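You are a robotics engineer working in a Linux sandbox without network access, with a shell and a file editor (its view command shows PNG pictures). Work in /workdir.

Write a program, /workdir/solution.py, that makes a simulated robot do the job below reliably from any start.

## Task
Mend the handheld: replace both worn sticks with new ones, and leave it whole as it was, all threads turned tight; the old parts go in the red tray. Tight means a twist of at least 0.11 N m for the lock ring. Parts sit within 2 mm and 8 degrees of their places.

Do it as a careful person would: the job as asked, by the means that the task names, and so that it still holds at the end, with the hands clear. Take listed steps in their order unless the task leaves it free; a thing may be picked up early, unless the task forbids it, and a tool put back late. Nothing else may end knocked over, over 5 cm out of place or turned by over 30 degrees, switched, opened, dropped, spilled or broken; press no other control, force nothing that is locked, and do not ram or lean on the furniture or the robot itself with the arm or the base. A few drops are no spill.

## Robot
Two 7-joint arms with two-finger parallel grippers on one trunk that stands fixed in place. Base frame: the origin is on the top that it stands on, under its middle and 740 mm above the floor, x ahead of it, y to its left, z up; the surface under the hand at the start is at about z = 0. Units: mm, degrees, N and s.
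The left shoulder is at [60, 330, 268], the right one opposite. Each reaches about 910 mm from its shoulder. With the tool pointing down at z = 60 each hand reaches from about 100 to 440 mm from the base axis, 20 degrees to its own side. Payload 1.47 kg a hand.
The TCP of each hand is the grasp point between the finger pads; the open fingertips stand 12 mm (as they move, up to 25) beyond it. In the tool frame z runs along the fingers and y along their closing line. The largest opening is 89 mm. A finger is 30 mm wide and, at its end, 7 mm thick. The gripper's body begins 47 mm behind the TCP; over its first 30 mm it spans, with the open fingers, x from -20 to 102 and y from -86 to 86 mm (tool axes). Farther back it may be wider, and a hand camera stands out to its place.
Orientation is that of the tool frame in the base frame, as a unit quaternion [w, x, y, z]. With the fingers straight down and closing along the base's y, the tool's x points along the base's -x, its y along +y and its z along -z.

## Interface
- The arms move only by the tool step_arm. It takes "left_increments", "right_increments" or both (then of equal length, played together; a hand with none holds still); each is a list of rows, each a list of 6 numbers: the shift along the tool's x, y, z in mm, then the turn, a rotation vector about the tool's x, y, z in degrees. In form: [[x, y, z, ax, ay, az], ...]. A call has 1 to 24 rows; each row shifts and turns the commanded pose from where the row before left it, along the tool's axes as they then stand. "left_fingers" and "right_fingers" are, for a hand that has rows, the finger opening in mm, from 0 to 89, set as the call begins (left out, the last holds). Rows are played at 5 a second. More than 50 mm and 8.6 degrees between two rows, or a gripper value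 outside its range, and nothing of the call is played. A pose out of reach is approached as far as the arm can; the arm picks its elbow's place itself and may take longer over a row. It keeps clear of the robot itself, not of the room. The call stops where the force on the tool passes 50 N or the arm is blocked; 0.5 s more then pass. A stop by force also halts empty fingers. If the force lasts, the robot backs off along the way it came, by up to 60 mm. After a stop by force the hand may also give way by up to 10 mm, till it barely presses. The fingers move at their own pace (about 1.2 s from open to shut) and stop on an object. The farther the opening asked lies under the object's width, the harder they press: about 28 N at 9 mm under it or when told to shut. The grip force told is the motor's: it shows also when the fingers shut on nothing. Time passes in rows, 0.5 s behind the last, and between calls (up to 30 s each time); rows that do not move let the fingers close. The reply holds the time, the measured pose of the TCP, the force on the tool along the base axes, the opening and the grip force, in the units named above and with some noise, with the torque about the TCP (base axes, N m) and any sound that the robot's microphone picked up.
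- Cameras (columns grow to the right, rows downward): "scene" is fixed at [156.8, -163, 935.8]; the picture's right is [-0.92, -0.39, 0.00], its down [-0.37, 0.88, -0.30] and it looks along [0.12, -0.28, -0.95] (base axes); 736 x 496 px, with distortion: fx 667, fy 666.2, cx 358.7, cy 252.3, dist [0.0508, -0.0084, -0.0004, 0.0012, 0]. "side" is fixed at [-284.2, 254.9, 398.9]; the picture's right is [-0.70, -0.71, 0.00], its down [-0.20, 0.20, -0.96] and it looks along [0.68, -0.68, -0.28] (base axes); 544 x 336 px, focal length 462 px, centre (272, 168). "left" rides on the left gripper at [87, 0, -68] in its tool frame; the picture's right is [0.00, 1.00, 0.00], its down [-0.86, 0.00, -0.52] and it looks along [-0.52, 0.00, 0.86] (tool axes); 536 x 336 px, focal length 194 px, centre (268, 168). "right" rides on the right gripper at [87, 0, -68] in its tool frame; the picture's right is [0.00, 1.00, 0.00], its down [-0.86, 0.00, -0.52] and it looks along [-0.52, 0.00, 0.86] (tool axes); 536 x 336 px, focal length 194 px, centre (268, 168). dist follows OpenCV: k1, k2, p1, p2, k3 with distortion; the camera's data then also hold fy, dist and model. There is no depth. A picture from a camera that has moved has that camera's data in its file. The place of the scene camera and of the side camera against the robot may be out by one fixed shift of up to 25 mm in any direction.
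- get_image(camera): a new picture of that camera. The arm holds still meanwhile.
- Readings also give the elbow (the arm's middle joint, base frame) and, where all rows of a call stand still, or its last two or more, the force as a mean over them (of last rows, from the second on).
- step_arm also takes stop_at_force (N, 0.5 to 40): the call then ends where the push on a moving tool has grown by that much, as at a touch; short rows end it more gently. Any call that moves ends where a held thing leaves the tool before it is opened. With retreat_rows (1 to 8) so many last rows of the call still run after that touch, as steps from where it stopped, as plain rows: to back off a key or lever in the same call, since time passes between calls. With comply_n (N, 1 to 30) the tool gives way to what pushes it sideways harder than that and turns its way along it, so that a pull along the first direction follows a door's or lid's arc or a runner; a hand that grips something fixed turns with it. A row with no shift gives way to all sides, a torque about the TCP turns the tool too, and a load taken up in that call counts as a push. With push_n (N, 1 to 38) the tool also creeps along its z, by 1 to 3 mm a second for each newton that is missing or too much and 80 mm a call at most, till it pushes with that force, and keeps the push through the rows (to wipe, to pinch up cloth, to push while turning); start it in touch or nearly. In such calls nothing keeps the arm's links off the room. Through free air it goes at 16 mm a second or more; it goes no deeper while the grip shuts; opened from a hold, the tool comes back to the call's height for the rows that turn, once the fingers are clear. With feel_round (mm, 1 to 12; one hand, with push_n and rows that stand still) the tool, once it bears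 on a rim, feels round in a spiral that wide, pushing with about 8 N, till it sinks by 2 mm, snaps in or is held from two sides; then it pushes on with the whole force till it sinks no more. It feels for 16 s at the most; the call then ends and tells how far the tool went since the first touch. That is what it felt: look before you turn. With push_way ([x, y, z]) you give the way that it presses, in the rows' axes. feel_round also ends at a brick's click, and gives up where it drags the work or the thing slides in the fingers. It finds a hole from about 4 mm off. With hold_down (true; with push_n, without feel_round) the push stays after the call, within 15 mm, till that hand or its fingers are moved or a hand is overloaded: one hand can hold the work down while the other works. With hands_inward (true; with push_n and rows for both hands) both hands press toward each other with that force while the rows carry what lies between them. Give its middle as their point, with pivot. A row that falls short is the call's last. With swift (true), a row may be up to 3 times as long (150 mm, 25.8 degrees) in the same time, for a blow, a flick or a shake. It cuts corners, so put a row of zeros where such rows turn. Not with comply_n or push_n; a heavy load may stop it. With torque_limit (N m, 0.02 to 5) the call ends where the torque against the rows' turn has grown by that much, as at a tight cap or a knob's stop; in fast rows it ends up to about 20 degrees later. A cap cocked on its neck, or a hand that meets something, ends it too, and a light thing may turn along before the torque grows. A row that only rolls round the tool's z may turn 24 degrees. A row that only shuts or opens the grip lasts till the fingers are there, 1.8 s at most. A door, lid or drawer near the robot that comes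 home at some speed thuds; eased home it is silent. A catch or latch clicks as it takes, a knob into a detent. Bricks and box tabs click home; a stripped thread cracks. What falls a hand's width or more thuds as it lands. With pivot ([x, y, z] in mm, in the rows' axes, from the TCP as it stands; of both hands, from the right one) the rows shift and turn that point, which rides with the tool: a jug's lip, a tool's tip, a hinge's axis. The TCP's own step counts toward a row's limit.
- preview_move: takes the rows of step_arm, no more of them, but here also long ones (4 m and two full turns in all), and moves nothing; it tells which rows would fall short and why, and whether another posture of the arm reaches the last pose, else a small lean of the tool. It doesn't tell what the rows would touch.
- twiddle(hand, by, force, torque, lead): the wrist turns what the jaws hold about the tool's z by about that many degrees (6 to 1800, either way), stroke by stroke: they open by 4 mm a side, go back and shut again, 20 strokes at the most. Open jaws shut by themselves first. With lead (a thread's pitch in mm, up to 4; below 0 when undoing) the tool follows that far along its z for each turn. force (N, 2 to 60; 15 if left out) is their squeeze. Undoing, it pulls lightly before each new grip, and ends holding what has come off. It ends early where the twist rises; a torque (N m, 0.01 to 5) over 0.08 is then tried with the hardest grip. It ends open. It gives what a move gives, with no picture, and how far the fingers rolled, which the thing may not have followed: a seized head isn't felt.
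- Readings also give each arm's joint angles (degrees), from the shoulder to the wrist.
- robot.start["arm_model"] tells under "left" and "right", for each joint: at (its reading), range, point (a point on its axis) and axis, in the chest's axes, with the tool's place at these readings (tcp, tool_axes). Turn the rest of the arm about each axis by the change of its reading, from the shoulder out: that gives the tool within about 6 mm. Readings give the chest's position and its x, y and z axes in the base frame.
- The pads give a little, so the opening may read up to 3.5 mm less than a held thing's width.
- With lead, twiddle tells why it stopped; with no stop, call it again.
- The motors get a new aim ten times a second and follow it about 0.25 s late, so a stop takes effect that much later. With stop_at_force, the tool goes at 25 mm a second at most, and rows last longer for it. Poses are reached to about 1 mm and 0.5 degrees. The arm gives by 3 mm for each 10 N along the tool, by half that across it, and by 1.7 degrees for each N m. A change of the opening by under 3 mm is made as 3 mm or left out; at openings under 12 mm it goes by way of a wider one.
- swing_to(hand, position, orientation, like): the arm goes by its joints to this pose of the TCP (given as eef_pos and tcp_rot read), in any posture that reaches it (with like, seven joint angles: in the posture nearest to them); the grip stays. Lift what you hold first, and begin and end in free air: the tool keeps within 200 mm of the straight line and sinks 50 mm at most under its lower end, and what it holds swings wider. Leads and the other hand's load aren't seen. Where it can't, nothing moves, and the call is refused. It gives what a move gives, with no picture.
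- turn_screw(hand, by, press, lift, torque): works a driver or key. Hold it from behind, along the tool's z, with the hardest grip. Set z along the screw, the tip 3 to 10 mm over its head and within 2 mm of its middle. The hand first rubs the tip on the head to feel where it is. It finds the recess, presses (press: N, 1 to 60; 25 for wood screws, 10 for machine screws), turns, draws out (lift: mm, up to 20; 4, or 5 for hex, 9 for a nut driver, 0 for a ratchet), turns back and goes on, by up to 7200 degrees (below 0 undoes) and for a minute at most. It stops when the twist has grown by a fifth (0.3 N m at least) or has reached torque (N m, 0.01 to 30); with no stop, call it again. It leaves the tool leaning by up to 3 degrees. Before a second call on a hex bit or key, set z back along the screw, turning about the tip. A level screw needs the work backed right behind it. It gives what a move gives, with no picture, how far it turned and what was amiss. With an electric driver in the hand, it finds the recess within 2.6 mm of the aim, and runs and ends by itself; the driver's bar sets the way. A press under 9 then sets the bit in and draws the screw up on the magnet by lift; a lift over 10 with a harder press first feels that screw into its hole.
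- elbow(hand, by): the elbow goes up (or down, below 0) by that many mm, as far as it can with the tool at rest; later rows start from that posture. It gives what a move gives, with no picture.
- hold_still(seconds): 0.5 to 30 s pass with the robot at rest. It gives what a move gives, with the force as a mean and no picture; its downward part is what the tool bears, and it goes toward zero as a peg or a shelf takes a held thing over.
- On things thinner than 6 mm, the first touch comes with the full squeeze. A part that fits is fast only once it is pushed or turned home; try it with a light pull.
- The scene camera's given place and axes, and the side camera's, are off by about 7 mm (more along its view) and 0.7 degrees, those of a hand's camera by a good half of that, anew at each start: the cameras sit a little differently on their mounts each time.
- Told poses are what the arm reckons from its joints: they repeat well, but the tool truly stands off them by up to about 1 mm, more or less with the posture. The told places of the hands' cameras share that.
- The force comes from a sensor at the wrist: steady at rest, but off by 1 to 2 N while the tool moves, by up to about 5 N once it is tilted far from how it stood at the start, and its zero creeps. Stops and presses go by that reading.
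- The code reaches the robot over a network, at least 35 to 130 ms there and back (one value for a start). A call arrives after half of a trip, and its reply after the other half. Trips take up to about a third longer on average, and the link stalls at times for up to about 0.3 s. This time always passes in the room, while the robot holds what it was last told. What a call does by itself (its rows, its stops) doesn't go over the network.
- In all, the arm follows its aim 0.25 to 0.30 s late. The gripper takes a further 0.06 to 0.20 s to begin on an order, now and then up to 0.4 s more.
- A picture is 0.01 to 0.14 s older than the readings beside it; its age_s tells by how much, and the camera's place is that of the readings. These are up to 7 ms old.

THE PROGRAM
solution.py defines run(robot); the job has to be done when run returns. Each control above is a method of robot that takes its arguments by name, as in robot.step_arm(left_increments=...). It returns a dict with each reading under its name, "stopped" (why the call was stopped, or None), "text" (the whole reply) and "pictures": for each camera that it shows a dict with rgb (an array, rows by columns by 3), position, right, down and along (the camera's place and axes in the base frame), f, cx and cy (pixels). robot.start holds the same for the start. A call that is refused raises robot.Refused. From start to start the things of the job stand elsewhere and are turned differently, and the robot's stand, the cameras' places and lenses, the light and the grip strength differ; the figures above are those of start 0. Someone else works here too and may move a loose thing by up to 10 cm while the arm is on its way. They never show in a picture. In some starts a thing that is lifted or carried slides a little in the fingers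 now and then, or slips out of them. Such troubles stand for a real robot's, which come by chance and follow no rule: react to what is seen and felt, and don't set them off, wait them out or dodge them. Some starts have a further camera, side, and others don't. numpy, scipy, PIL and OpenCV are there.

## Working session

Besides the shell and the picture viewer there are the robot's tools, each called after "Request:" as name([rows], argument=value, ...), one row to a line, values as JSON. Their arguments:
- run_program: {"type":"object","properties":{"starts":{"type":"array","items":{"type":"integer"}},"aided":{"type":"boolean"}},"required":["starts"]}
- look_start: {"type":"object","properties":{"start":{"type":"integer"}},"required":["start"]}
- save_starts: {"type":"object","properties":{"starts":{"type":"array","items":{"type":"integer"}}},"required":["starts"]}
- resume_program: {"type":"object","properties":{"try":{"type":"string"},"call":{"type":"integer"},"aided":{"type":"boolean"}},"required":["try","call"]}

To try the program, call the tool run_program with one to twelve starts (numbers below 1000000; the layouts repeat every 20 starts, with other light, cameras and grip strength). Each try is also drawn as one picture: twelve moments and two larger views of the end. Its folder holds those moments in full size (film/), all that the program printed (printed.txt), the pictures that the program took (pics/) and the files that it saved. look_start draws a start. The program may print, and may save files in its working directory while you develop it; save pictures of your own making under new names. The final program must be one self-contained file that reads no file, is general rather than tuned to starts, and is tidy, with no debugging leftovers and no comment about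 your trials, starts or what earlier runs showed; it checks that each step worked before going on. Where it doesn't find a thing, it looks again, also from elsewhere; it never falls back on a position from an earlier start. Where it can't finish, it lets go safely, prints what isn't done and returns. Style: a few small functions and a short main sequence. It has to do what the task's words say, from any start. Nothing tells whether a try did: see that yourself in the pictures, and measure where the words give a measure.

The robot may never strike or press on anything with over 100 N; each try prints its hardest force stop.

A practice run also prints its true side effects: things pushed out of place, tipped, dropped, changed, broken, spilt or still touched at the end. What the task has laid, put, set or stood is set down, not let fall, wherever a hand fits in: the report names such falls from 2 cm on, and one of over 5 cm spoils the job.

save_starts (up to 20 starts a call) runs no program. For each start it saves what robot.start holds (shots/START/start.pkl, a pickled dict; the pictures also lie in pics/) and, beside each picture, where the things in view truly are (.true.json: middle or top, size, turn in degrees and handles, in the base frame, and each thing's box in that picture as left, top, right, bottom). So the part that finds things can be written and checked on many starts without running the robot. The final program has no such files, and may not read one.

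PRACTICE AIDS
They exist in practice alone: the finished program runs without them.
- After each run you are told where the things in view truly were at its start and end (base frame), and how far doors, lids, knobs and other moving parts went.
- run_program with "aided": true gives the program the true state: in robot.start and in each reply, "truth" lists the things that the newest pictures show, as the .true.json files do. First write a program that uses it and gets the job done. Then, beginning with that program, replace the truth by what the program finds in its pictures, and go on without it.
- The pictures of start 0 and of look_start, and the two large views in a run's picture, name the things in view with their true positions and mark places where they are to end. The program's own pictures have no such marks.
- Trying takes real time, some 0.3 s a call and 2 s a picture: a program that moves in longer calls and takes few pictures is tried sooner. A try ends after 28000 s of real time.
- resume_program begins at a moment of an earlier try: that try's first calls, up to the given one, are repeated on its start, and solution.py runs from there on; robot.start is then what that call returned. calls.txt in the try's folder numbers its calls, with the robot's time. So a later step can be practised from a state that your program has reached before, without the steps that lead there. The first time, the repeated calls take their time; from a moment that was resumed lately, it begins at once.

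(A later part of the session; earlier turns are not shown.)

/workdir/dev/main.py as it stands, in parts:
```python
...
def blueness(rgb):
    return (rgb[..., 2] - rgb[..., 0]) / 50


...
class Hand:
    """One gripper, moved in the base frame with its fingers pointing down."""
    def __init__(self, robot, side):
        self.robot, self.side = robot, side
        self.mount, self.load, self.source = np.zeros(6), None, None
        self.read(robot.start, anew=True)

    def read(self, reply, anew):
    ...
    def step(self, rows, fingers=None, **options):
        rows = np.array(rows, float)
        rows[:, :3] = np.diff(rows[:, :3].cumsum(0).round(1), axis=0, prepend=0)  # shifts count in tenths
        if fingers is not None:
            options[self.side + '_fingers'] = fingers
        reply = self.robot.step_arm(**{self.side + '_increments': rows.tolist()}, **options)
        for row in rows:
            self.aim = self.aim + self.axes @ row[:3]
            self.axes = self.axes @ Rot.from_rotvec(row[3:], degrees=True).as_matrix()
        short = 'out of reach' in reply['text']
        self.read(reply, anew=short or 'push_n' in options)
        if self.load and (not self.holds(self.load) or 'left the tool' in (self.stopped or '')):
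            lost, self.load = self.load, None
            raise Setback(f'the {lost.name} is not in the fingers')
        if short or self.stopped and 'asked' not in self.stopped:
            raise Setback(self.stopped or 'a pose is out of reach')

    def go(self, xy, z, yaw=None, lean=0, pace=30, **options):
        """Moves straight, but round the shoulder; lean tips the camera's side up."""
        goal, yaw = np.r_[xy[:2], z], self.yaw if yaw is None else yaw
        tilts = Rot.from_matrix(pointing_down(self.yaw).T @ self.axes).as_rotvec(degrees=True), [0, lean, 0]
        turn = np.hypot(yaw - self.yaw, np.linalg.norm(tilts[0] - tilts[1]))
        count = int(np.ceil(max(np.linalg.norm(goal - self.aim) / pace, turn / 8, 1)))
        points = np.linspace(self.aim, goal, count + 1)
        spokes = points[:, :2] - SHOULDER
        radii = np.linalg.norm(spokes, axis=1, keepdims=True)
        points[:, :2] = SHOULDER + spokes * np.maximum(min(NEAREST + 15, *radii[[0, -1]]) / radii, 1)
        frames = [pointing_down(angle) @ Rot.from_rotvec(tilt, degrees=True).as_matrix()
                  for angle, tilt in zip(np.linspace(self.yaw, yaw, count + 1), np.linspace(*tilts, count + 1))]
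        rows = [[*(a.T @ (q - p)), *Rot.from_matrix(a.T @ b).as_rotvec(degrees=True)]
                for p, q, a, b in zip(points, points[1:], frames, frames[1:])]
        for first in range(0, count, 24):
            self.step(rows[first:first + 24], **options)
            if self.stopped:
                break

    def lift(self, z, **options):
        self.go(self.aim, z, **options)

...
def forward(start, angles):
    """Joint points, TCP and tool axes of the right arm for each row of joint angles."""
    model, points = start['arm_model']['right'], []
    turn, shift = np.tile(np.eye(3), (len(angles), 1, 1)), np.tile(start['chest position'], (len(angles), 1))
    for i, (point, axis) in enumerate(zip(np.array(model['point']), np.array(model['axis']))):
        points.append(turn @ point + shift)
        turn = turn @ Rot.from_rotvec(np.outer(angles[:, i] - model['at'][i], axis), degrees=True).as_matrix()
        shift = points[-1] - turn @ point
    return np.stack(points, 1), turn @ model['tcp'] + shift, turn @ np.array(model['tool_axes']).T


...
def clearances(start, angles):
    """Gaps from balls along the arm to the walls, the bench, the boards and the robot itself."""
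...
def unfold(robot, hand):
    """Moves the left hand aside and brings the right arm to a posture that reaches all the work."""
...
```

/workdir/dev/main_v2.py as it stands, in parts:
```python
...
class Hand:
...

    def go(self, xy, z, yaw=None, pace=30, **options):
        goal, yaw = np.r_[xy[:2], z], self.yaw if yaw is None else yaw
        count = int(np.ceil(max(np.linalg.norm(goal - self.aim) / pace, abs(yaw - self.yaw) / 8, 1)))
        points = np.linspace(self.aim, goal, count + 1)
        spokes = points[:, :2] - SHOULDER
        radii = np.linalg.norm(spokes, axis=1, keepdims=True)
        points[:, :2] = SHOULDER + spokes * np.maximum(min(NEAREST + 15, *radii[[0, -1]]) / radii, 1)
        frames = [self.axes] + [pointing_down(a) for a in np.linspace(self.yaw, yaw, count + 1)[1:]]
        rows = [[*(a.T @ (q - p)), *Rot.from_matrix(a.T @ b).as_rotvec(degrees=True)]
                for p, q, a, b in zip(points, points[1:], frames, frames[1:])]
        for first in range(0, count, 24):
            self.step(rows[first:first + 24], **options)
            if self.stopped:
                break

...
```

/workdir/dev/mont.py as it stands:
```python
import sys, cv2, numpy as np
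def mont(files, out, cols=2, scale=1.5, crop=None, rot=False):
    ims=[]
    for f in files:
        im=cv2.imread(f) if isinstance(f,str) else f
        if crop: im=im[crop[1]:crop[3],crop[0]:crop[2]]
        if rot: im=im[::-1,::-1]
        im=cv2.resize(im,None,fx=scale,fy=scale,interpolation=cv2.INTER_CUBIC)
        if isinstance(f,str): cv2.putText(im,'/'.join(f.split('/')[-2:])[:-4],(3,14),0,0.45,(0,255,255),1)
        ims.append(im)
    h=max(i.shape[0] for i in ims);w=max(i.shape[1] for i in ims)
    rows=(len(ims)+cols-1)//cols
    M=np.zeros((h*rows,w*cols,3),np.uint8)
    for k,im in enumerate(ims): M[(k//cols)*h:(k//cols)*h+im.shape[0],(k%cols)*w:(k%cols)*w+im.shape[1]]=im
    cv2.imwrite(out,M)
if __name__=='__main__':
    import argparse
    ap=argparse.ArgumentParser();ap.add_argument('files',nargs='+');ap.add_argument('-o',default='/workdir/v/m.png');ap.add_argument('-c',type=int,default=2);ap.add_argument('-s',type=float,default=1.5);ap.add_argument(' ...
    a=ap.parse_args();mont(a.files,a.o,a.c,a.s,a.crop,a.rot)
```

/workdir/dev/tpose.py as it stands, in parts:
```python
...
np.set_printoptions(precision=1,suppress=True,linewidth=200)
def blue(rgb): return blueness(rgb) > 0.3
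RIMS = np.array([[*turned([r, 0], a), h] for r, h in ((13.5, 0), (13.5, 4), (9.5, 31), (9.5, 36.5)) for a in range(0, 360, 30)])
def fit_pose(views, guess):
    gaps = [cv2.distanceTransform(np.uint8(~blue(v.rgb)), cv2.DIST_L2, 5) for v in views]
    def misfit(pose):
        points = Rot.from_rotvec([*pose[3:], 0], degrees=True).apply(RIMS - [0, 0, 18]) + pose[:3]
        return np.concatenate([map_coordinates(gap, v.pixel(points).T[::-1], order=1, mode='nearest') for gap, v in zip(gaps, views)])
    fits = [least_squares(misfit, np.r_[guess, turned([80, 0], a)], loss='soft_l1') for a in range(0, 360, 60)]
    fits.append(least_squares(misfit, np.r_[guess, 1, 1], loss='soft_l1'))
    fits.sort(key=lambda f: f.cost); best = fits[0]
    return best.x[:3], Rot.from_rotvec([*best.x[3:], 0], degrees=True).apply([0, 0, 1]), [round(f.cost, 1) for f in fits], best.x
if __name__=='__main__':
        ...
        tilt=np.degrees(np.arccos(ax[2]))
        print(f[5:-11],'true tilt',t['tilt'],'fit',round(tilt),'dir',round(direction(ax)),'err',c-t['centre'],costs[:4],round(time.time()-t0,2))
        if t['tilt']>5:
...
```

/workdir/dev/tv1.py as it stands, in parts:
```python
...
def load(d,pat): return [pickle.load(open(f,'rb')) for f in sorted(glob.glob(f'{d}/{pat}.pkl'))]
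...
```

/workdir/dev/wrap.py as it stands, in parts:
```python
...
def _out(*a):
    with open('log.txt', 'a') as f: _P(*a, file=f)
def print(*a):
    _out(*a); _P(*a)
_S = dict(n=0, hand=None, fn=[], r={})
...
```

View /workdir/v/a.png

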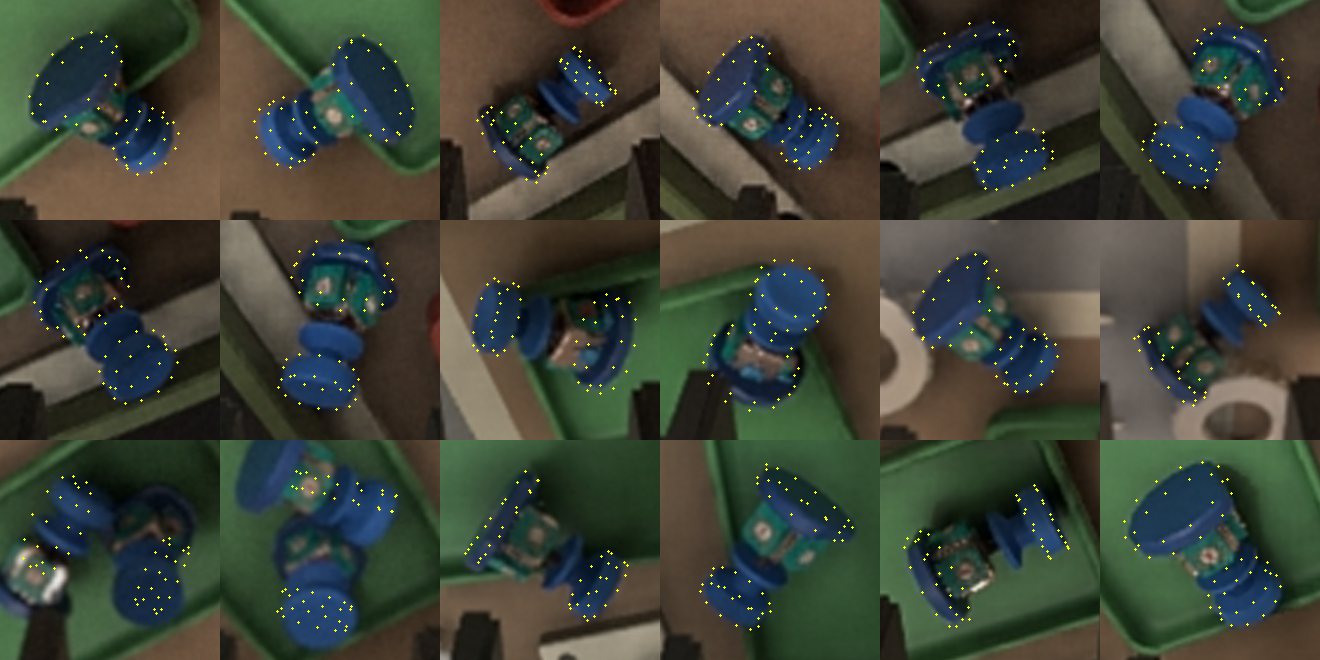

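```bash
cd /workdir; python3 - <<'E'
p='dev/tpose.py'; s=open(p).read()
s=s.replace("return blueness(rgb) > 0.3","return rgb[..., 2] > 1.45 * rgb[..., 0] + 4")
s=s.replace("fits.sort(key=lambda f: f.cost); best = fits[0]","up=fits[-1]; fits.sort(key=lambda f: f.cost); best = fits[0]")
s=s.replace("[round(f.cost, 1) for f in fits], best.x","f'best {best.cost:.0f} upright start: tilt {np.hypot(*up.x[3:]):.0f} cost {up.cost:.0f}', best.x")
s=s.replace("costs[:4],round(time.time()-t0,2)","costs")
open(p,'w').write(s)
E
python3 dev/tpose.py | cut -c5-
```

```text
start300/032 true tilt 0 fit 3 dir 56 err [ 0.9 -0.  -0.9] best 31 upright start: tilt 3 cost 31
start300/038 true tilt 0 fit 2 dir 63 err [ 1.   1.  -0.2] best 20 upright start: tilt 2 cost 20
start303/034 true tilt 0 fit 3 dir 27 err [0.5 0.1 0.2] best 19 upright start: tilt 3 cost 19
start303/042 true tilt 0 fit 3 dir 10 err [0.4 0.8 0.2] best 34 upright start: tilt 3 cost 34
start303/048 true tilt 0 fit 2 dir 80 err [-0.7  0.5 -1.1] best 53 upright start: tilt 1 cost 53
start304/032 true tilt 0 fit 3 dir 65 err [0.2 0.4 0.1] best 35 upright start: tilt 3 cost 35
start304/038 true tilt 0 fit 2 dir 46 err [-0.3  0.3 -0.6] best 27 upright start: tilt 2 cost 27
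start304/046 true tilt 103 fit 105 dir -160 err [-1.3 -0.1  0.7] best 37 upright start: tilt 45 cost 116
start305/034 true tilt 0 fit 3 dir 34 err [-0.1  0.3  0.4] best 27 upright start: tilt 3 cost 27
start305/042 true tilt 0 fit 3 dir 35 err [ 0.2  1.  -0. ] best 24 upright start: tilt 3 cost 24
start305/048 true tilt 101 fit 104 dir -85 err [-0.4  1.2 -0.4] best 50 upright start: tilt 26 cost 123
start306/035 true tilt 0 fit 2 dir 32 err [ 0.2  0.9 -0.6] best 23 upright start: tilt 3 cost 23
start306/041 true tilt 0 fit 3 dir 40 err [-0.1  0.8 -1.5] best 45 upright start: tilt 3 cost 45
start306/049 true tilt 0 fit 2 dir 36 err [0.8 0.7 0. ] best 23 upright start: tilt 2 cost 23
start307/034 true tilt 0 fit 2 dir 58 err [ 0.2  0.8 -0.6] best 17 upright start: tilt 2 cost 17
start307/042 true tilt 0 fit 3 dir 56 err [0.7 0.8 0. ] best 15 upright start: tilt 3 cost 15
start308/030 true tilt 0 fit 3 dir 33 err [ 0.5  0.7 -0.9] best 21 upright start: tilt 3 cost 21
start308/038 true tilt 0 fit 4 dir 35 err [ 0.2  1.  -1. ] best 25 upright start: tilt 4 cost 25
start309/032 true tilt 0 fit 3 dir 47 err [1.3 0.6 0.2] best 17 upright start: tilt 3 cost 17
start309/040 true tilt 0 fit 2 dir 52 err [ 1.   0.  -0.4] best 17 upright start: tilt 2 cost 17
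start309/046 true tilt 34 fit 37 dir -168 err [ 0.7 -0.1  0.2] best 41 upright start: tilt 37 cost 41
start309/058 true tilt 34 fit 29 dir -142 err [ 0.3  0.2 -0. ] best 46 upright start: tilt 12 cost 145
start310/037 true tilt 0 fit 3 dir 37 err [1.1 0.7 0.5] best 29 upright start: tilt 3 cost 29
start310/043 true tilt 0 fit 3 dir 39 err [ 0.6 -0.  -1.2] best 30 upright start: tilt 3 cost 30
start310/051 true tilt 76 fit 76 dir 50 err [-0.3 -0.5 -2. ] best 47 upright start: tilt 24 cost 138
start311/037 true tilt 0 fit 3 dir 51 err [ 0.9 -1.1 -1. ] best 35 upright start: tilt 3 cost 35
start311/051 true tilt 0 fit 2 dir 64 err [ 1.1 -0.6 -1. ] best 31 upright start: tilt 2 cost 31
start311/060 true tilt 101 fit 105 dir -51 err [ 1.1 -0.2 -0.3] best 51 upright start: tilt 35 cost 136
start314/040 true tilt 0 fit 4 dir 30 err [-0.5  0.1 -0.1] best 34 upright start: tilt 4 cost 34
start314/046 true tilt 101 fit 142 dir 138 err [ -2.9  -5.  -14.2] best 36 upright start: tilt 28 cost 37
start316/037 true tilt 0 fit 3 dir 29 err [ 0.6 -0.1 -0.6] best 20 upright start: tilt 3 cost 20
start316/043 true tilt 0 fit 59 dir -36 err [-18.9   4.3 -40.5] best 16 upright start: tilt 3 cost 17
start316/051 true tilt 85 fit 81 dir -139 err [-0.4 -0.3  0.7] best 22 upright start: tilt 81 cost 22
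start318/037 true tilt 0 fit 3 dir 30 err [ 0.5  1.1 -0.9] best 25 upright start: tilt 3 cost 25
start318/053 true tilt 0 fit 4 dir 20 err [ 0.4  0.8 -0.8] best 31 upright start: tilt 4 cost 31
start318/059 true tilt 101 fit 103 dir -96 err [ 1.   1.1 -0.5] best 29 upright start: tilt 30 cost 126
```

```bash
cd /workdir; python3 - <<'E'
p='dev/main.py'; s=open(p).read()
def rep(a,b):
    global s
    assert s.count(a)==1,(s.count(a),a); s=s.replace(a,b)
rep("""        self.mount, self.load, self.source = np.zeros(6), None, None
""","""        self.mount, self.lean = np.zeros(6), 0
        self.load = self.source = self.lost_at = None
""")
rep("""    def go(self, xy, z, yaw=None, lean=0, pace=30, **options):
        \"\"\"Moves straight, but round the shoulder; lean tips the camera's side up.\"\"\"
""","""    def go(self, xy, z, yaw=None, pace=30, **options):
        \"\"\"Moves straight, but round the shoulder; self.lean tips the camera's side up.\"\"\"
""")
rep("[0, lean, 0]","[0, self.lean, 0]")
rep("lost, self.load = self.load, None\n","lost, self.load, self.lost_at = self.load, None, self.place\n")
open(p,'w').write(s)
import pickle; print(pickle.load(open('shots/0/start.pkl','rb'))['arm_model']['right']['range'])
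E
cat > dev/exp11.py <<'E'

def run(robot):
    hand = Hand(robot, 'right')
    unfold(robot, hand)
    def rep(msg):
        c = clearances(robot.start, hand.joints[None])[0][:54].reshape(6, 9)
        _out(msg, hand.place, 'axis', hand.axes[:, 2] * 100, hand.joints, 'walls/boards/mast', c[[0, 2, 4, 5]].min(1), 'z', c[3, :4] + 90)
    for xy in ((180, -305), (180, -205), (280, -305), (280, -205)):
        for yaw in (45, 20):
            try:
                hand.lean = 0; hand.go(xy, 160, yaw)
                hand.lean = 60; hand.go(xy, 120, yaw); hand.lift(100); rep(f'{xy} {yaw}')
            except Setback as e: rep(f'FAIL {xy} {yaw} {e} {_S["r"]["text"][:200]}')
            try: hand.lift(160); hand.lean = 0; hand.lift(160)
            except Setback as e: rep(f'FAIL back {e}')
    for xy in ((300, -190), (400, -100)):
        for yaw in (-180, -240, -270, -299, 0, 59):
            try: hand.go(xy, 100, yaw); rep(f'yaw {yaw}')
            except Setback as e: rep(f'FAIL yaw {yaw} {e}')
E
cat dev/main.py dev/wrap.py dev/exp11.py > solution.py
```

```text
[[-175.0, 175.0], [-116.0, 118.0], [-175.0, 175.0], [-3.0, 181.0], [-175.0, 175.0], [-95.0, 178.0], [-175.0, 175.0]]
```

Request:
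run_program(starts=[311])

```text
start 311: the program ran to its end; ended at 84 s after 48 calls; force stops 0; side effects: hh leaflet is still touched; picture: runs/043_start311/film.png
truly, at the start (base frame, mm): new stick middle [295.0, -164.0, 22.0], turned -86.0 degrees; new stick middle [299.0, -218.0, 22.0], turned -86.0 degrees; lock ring middle [192.0, -221.0, 33.0], turned -90.0 degrees; lock ring middle [192.0, -389.0, 33.0], turned -90.0 degrees; worn stick middle [190.0, -221.0, 32.0], turned -90.0 degrees; worn stick middle [190.0, -389.0, 32.0], turned -90.0 degrees; red tray top [301.0, -410.0, 4.0], turned -90.0 degrees; leaflet middle [464.0, -340.0, 133.0], turned -88.0 degrees; wiring chart middle [536.0, 135.0, 133.0], turned -90.0 degrees; drift logger middle [388.0, 52.0, 33.0], turned -90.0 degrees; red tray middle [301.0, -410.0, 9.0], turned -90.0 degrees; green tray middle [299.0, -191.0, 6.0], turned -86.0 degrees; blue plug middle [270.0, -55.0, 6.0], turned -180.0 degrees; stick jig middle [388.0, 218.0, 45.0], turned -90.0 degrees; handheld middle [180.0, -305.0, 20.0], turned -90.0 degrees; red plug middle [227.0, -55.0, 6.0], turned -180.0 degrees
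truly, at the end (base frame, mm): new stick middle [295.0, -164.0, 22.0], turned -86.0 degrees; new stick middle [299.0, -218.0, 22.0], turned -86.0 degrees; lock ring middle [192.0, -221.0, 33.0], turned -90.0 degrees; lock ring middle [192.0, -389.0, 33.0], turned -90.0 degrees; worn stick middle [190.0, -221.0, 32.0], turned -90.0 degrees; worn stick middle [190.0, -389.0, 32.0], turned -90.0 degrees; red tray top [301.0, -410.0, 4.0], turned -90.0 degrees; green tray middle [299.0, -191.0, 6.0], turned -86.0 degrees; drift logger middle [388.0, 52.0, 33.0], turned -90.0 degrees; blue plug middle [270.0, -55.0, 6.0], turned -180.0 degrees; red plug middle [227.0, -55.0, 6.0], turned -180.0 degrees; yellow plug middle [184.0, -55.0, 6.0], turned -180.0 degrees; green plug middle [141.0, -55.0, 6.0], turned -180.0 degrees; wiring chart middle [542.0, 144.0, 133.0], turned -89.0 degrees; leaflet middle [554.0, -352.0, 133.0], turned -90.0 degrees; handheld middle [180.0, -305.0, 20.0], turned -90.0 degrees
```

```bash
cd /workdir; cut -c1-260 runs/043_start311/log.txt
```

```text
  16.9 #000 unfold  -> None | p=[ 291.  -277.6  201.2] yaw=-2 w=56.0 fz=0.0 tq=0.0 | 
  18.1 #000 !! None ["right hand out of reach, approached as far as the arm can: row 3 (row 3: the arm would meet the robot's body; short by 8.0 mm and 3.0 degrees)"] | p=[ 242.  -290.7  183.4] yaw=19 w=56.0 fz=0.0 tq=0.0 | 
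FAIL (180, -305) 45 a pose is out of reach t: 18.1
left_eef_pos: [329.8, 300.0, 349.8]
left_tcp_rot: [0.0, 0.0, 1.0, 0.0]
left_ft_force: [0.0, -0.2, -0.1]
left_ft_torque: [0.03, -0.01, 0.0]
left_grip_width: 88.8
left_grip_force: 0.0
left_joint [ 242.  -290.7  183.4] axis [  -0.1   -0.4 -100. ] [ 123.3   40.1 -135.5  149.7 -150.4  -64.6  -52.5] walls/boards/mast [ 63.5 239.1  99.1  37. ] z [381.2 363.1 330.  268.2]
  20.7 #000 !! None ["right hand out of reach, approached as far as the arm can: row 1 (row 1: the arm would meet the robot's body; short by 16.0 mm and 0.0 degrees)"] | p=[ 237.1 -290.9  160. ] yaw=19 w=56.0 fz=0.1 tq=0.0 | 
FAIL (180, -305) 20 a pose is out of reach t: 20.7
left_eef_pos: [329.8, 300.1, 349.8]
left_tcp_rot: [0.0, 0.0, 1.0, 0.0]
left_ft_force: [0.1, -0.3, -0.2]
left_ft_torque: [0.03, 0.01, -0.01]
left_grip_width: 88.8
left_grip_force: 0.1
left_join [ 237.1 -290.9  160. ] axis [  -0.3   -0.5 -100. ] [ 124.    38.6 -134.2  152.9 -149.4  -60.1  -52.5] walls/boards/mast [ 62.7 243.6  94.2  42.7] z [384.8 353.3 306.9 245.1]
  23.2 #000 !! None ["right hand out of reach, approached as far as the arm can: row 1 (row 1: the arm would meet the robot's body; short by 26.0 mm and 7.0 degrees)"] | p=[ 237.  -291.   159.9] yaw=19 w=56.0 fz=0.1 tq=0.0 | 
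FAIL (180, -205) 45 a pose is out of reach t: 23.2
left_eef_pos: [329.8, 300.0, 349.8]
left_tcp_rot: [0.0, 0.0, 1.0, 0.0]
left_ft_force: [-0.1, -0.3, 0.0]
left_ft_torque: [0.04, -0.01, 0.0]
left_grip_width: 88.8
left_grip_force: 0.0
left_joint [ 237.  -291.   159.9] axis [  -0.5    0.3 -100. ] [ 124.    38.2 -134.5  153.  -149.3  -60.1  -52.9] walls/boards/mast [ 60.5 243.7  94.   44.7] z [385.9 353.5 306.1 244.8]
  25.8 #000 !! None ["right hand out of reach, approached as far as the arm can: row 1 (row 1: the arm would meet the robot's body; short by 26.0 mm and 0.0 degrees)"] | p=[ 236.9 -291.   159.8] yaw=19 w=56.0 fz=-0.1 tq=0.01 | 
FAIL (180, -205) 20 a pose is out of reach t: 25.8
left_eef_pos: [329.8, 300.0, 349.8]
left_tcp_rot: [0.0, 0.0, 1.0, 0.0]
left_ft_force: [0.1, -0.2, 0.0]
left_ft_torque: [0.04, 0.02, 0.0]
left_grip_width: 88.8
left_grip_force: 0.0
left_joint a [ 236.9 -291.   159.8] axis [   0.4    0.3 -100. ] [ 124.4   38.6 -135.1  153.4 -149.1  -60.   -53.2] walls/boards/mast [ 59.8 246.2  96.3  43.4] z [385.1 353.2 306.3 244.6]
  31.3 #000 !! stopped in row 8 (right hand): the arm was blocked; the commanded pose is now the measured one [] | p=[ 280.9 -304.7  122.7] yaw=45 w=56.0 fz=-0.2 tq=0.01 | 
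FAIL (280, -305) 45 stopped in row 8 (right hand): the arm was blocked; the commanded pose is now the measured one t: 31.3
left_eef_pos: [329.8, 300.2, 349.8]
left_tcp_rot: [0.0, 0.0, 1.0, 0.0]
left_ft_force: [-0.1, -0.2, 0.2]
left_ft_torque: [0.04, -0.02, 0.0]
left_grip_width: 88.8
left_grip_force: 0.2
left_joint [ 280.9 -304.7  122.7] axis [-58.6 -59.2 -55.3] [  71.4   61.8  -64.9  114.9 -163.8  -82.1  -56. ] walls/boards/mast [ 144.6   58.3 -147.8   95.6] z [251.8 195.1 123.5 145. ]
  38.5 #000 !! stopped in row 8 (right hand): the arm was blocked (forearm on something outside); the commanded pose is now the measured one [] | p=[ 281.4 -305.1  124.7] yaw=20 w=56.0 fz=-0.2 tq=-0.01 | 
FAIL (280, -305) 20 stopped in row 8 (right hand): the arm was blocked (forearm on something outside); the commanded pose is now the measured one t: 38.5
left_eef_pos: [329.8, 300.2, 349.8]
left_tcp_rot: [0.0, 0.0, 1.0, 0.0]
left_ft_force: [0.1, -0.2, 0.1]
left_ft_torque: [0.03, 0.02, 0.0]
left_grip_width: 88.8
left_grip_force: 0.0
left_joint a [ 281.4 -305.1  124.7] axis [-76.  -28.1 -58.6] [  56.6   59.4  -62.1  112.5 -157.9  -89.4  -46. ] walls/boards/mast [ 113.7   27.9 -163.7  163.2] z [260.9 201.1 126.3 151.5]
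(280, -205) 45 [ 279.9 -205.   100. ] axis [-61.2 -61.2 -50. ] [  70.4   64.7  -51.4   99.9 -160.8  -93.4  -40.6] walls/boards/mast [ 243.7   57.8 -167.9   90.3] z [228.5 158.4  73.2 115. ]
  47.5 #000 !! None ['right hand out of reach, approached as far as the arm can: row 3 (row 3: joint 5, 6 at its end (1 is at the shoulder); short by 4.0 mm and 0.0 degrees)'] | p=[ 278.8 -204.8  155.5] yaw=46 w=56.0 fz=0.0 tq=0.02 | 
FAIL back a pose is out of reach [ 278.8 -204.8  155.5] axis [-61.1 -60.8 -50.6] [  59.5   47.5  -32.7  101.5 -175.4  -94.7  -24.5] walls/boards/mast [ 227.3   68.  -140.   136.3] z [298.3 217.  120.6 171.5]
  53.5 #000 !! stopped in row 8 (right hand): the arm was blocked (hand on something outside); the commanded pose is now the measured one [] | p=[ 282.  -207.8  123.2] yaw=19 w=56.0 fz=-0.2 tq=0.0 | 
FAIL (280, -205) 20 stopped in row 8 (right hand): the arm was blocked (hand on something outside); the commanded pose is now the measured one t: 53.5
left_eef_pos: [329.7, 299.7, 349.9]
left_tcp_rot: [0.0, 0.0, 1.0, 0.0]
left_ft_force: [-0.3, 0.3, 0.2]
left_ft_torque: [-0.04, -0.05, 0.0]
left_grip_width: 88.8
left_grip_force: 0.0
left_joint [ 282.  -207.8  123.2] axis [-80.8 -30.  -50.7] [  46.    51.6  -30.   100.3 -163.6  -95.2  -15.3] walls/boards/mast [ 197.1   21.4 -196.6  190.5] z [279.3 189.9  85.5 139.3]
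  54.5 #000 !! None ['right hand out of reach, approached as far as the arm can: row 2 (row 2: joint 5, 6 at its end (1 is at the shoulder); short by 10.0 mm and 0.0 degrees)'] | p=[ 280.6 -208.4  149.4] yaw=19 w=56.0 fz=-0.3 tq=-0.03 | 
FAIL back a pose is out of reach [ 280.6 -208.4  149.4] axis [-81.4 -28.8 -50.5] [  24.7   43.8   -0.1  100.9 -175.4  -94.9    3.1] walls/boards/mast [ 130.3   28.6 -181.1  247. ] z [308.  215.6 108.3 165. ]
  58.8 #000 !! None ["right hand out of reach, approached as far as the arm can: row 18 (row 18: the arm would meet the robot's body; short by 2.0 mm and 8.0 degrees)"] | p=[ 293.3 -195.9  115.4] yaw=-117 w=56.0 fz=0.0 tq=0.01 | 
FAIL yaw -180 a pose is out of reach [ 293.3 -195.9  115.4] axis [ 38.5  77.6 -49.9] [-17.4  20.5 -17.3 176.5 -89.6 -65.1 -18.4] walls/boards/mast [-29.8 284.4  34.  253.6] z [389.8 240.5  76.1 130.4]
  59.6 #000 !! None ["right hand out of reach, approached as far as the arm can: row 1 (row 1: the arm would meet the robot's body; short by 1.0 mm and 8.0 degrees)"] | p=[ 293.  -195.6  115.4] yaw=-117 w=56.0 fz=0.0 tq=0.01 | 
FAIL yaw -240 a pose is out of reach [ 293.  -195.6  115.4] axis [ 38.4  77.7 -49.9] [-17.4  20.6 -17.3 176.5 -89.6 -65.1 -18.4] walls/boards/mast [-30.  284.6  34.  253.4] z [389.5 240.2  75.9 130.1]
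  60.5 #000 !! None ["right hand out of reach, approached as far as the arm can: row 1 (row 1: the arm would meet the robot's body; short by 1.0 mm and 8.0 degrees)"] | p=[ 293.1 -195.6  115.4] yaw=-117 w=56.0 fz=-0.1 tq=0.0 | 
FAIL yaw -270 a pose is out of reach [ 293.1 -195.6  115.4] axis [ 38.4  77.7 -49.9] [-17.4  20.6 -17.3 176.5 -89.6 -65.1 -18.4] walls/boards/mast [-30.  284.6  34.  253.4] z [389.5 240.2  75.9 130.1]
  61.3 #000 !! None ["right hand out of reach, approached as far as the arm can: row 1 (row 1: the arm would meet the robot's body; short by 1.0 mm and 8.0 degrees)"] | p=[ 293.1 -195.6  115.4] yaw=-117 w=56.0 fz=-0.1 tq=0.02 | 
FAIL yaw -299 a pose is out of reach [ 293.1 -195.6  115.4] axis [ 38.4  77.7 -49.9] [-17.4  20.6 -17.3 176.5 -89.6 -65.1 -18.4] walls/boards/mast [-30.  284.6  34.  253.4] z [389.5 240.2  75.9 130.1]
  65.0 #000 !! stopped in row 12 (right hand): the arm was blocked (forearm on something outside); the commanded pose is now the measured one [] | p=[ 293.3 -197.1  118.5] yaw=-39 w=56.0 fz=-0.1 tq=-0.02 | 
FAIL yaw 0 stopped in row 12 (right hand): the arm was blocked (forearm on something outside); the commanded pose is now the measured one [ 293.3 -197.1  118.5] axis [-65.   55.5 -51.9] [   5.5   38.8   -8.8  117.7 -143.5  -80.8   10.1] walls/boards/mast [  43
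  66.0 #000 !! stopped in row 2 (right hand): the arm was blocked (forearm on something outside); the commanded pose is now the measured one [] | p=[ 296.2 -197.6  118.7] yaw=-36 w=56.0 fz=-0.1 tq=-0.02 | 
FAIL yaw 59 stopped in row 2 (right hand): the arm was blocked (forearm on something outside); the commanded pose is now the measured one [ 296.2 -197.6  118.7] axis [-67.3  52.5 -52.1] [   6.3   39.8   -8.4  115.4 -144.9  -82.    10. ] walls/boards/mast [  47
yaw -180 [ 399.5 -100.9   99.1] axis [ 86.6  -0.  -50. ] [ 34.3  33.9  32.3 153.1  64.9 -76.8  -5.9] walls/boards/mast [165.9 216.4 -46.   60.8] z [351.3 211.3  56.2 113.5]
yaw -240 [ 399.8 -101.    98.8] axis [ 43.3 -75.  -50. ] [ 51.1  54.   14.4  93.2 123.5 -87.6 -23.7] walls/boards/mast [245.8 181.2 -67.6 130.8] z [263.9 170.4  61.8 113.8]
yaw -270 [ 399.6 -102.5   98.9] axis [  0.  -86.6 -50. ] [ 69.6  74.4 -40.1  60.5 175.1 -94.7 -50.3] walls/boards/mast [ 292.7   96.2 -129.9   79.3] z [173.  134.   80.  113.8]
  75.5 #000 !! None ['right hand out of reach, approached as far as the arm can: row 1 (row 1: joint 5, 6 at its end (1 is at the shoulder); short by 1.0 mm and 7.0 degrees)'] | p=[ 398.9 -103.8   98.9] yaw=-269 w=56.0 fz=-0.5 tq=0.05 | 
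FAIL yaw -299 a pose is out of reach [ 398.9 -103.8   98.9] axis [  2.6 -86.6 -49.9] [ 69.4  74.3 -40.   60.7 175.2 -94.8 -50. ] walls/boards/mast [ 292.2   94.6 -131.4   80.3] z [173.5 134.2  79.8 113.8]
  78.1 #000 !! None ["right hand out of reach, approached as far as the arm can: row 10 (row 10: the arm would meet the robot's body; short by 0.0 mm and 5.0 degrees)"] | p=[ 399.7 -102.3   98.8] yaw=-195 w=56.0 fz=0.1 tq=0.05 | 
FAIL yaw 0 a pose is out of reach [ 399.7 -102.3   98.8] axis [ 83.8 -21.6 -50.2] [124.8  52.2 -53.4 136.1 126.1 -24.9 -30.6] walls/boards/mast [259.7 210.  -51.8 -49.7] z [287.8 184.5  66.2 114.1]
  83.5 #000 !! stopped in row 16 (right hand): the arm was blocked (forearm on something outside); the commanded pose is now the measured one [] | p=[ 398.4 -101.   103.5] yaw=-78 w=56.0 fz=-0.1 tq=0.03 | 
FAIL yaw 59 stopped in row 16 (right hand): the arm was blocked (forearm on something outside); the commanded pose is now the measured one [ 398.4 -101.   103.5] axis [-15.3  85.7 -49.2] [   3.9   39.1   -6.1  122.8 -108.3  -68.9   17.7] walls/boards/mast [  3
```

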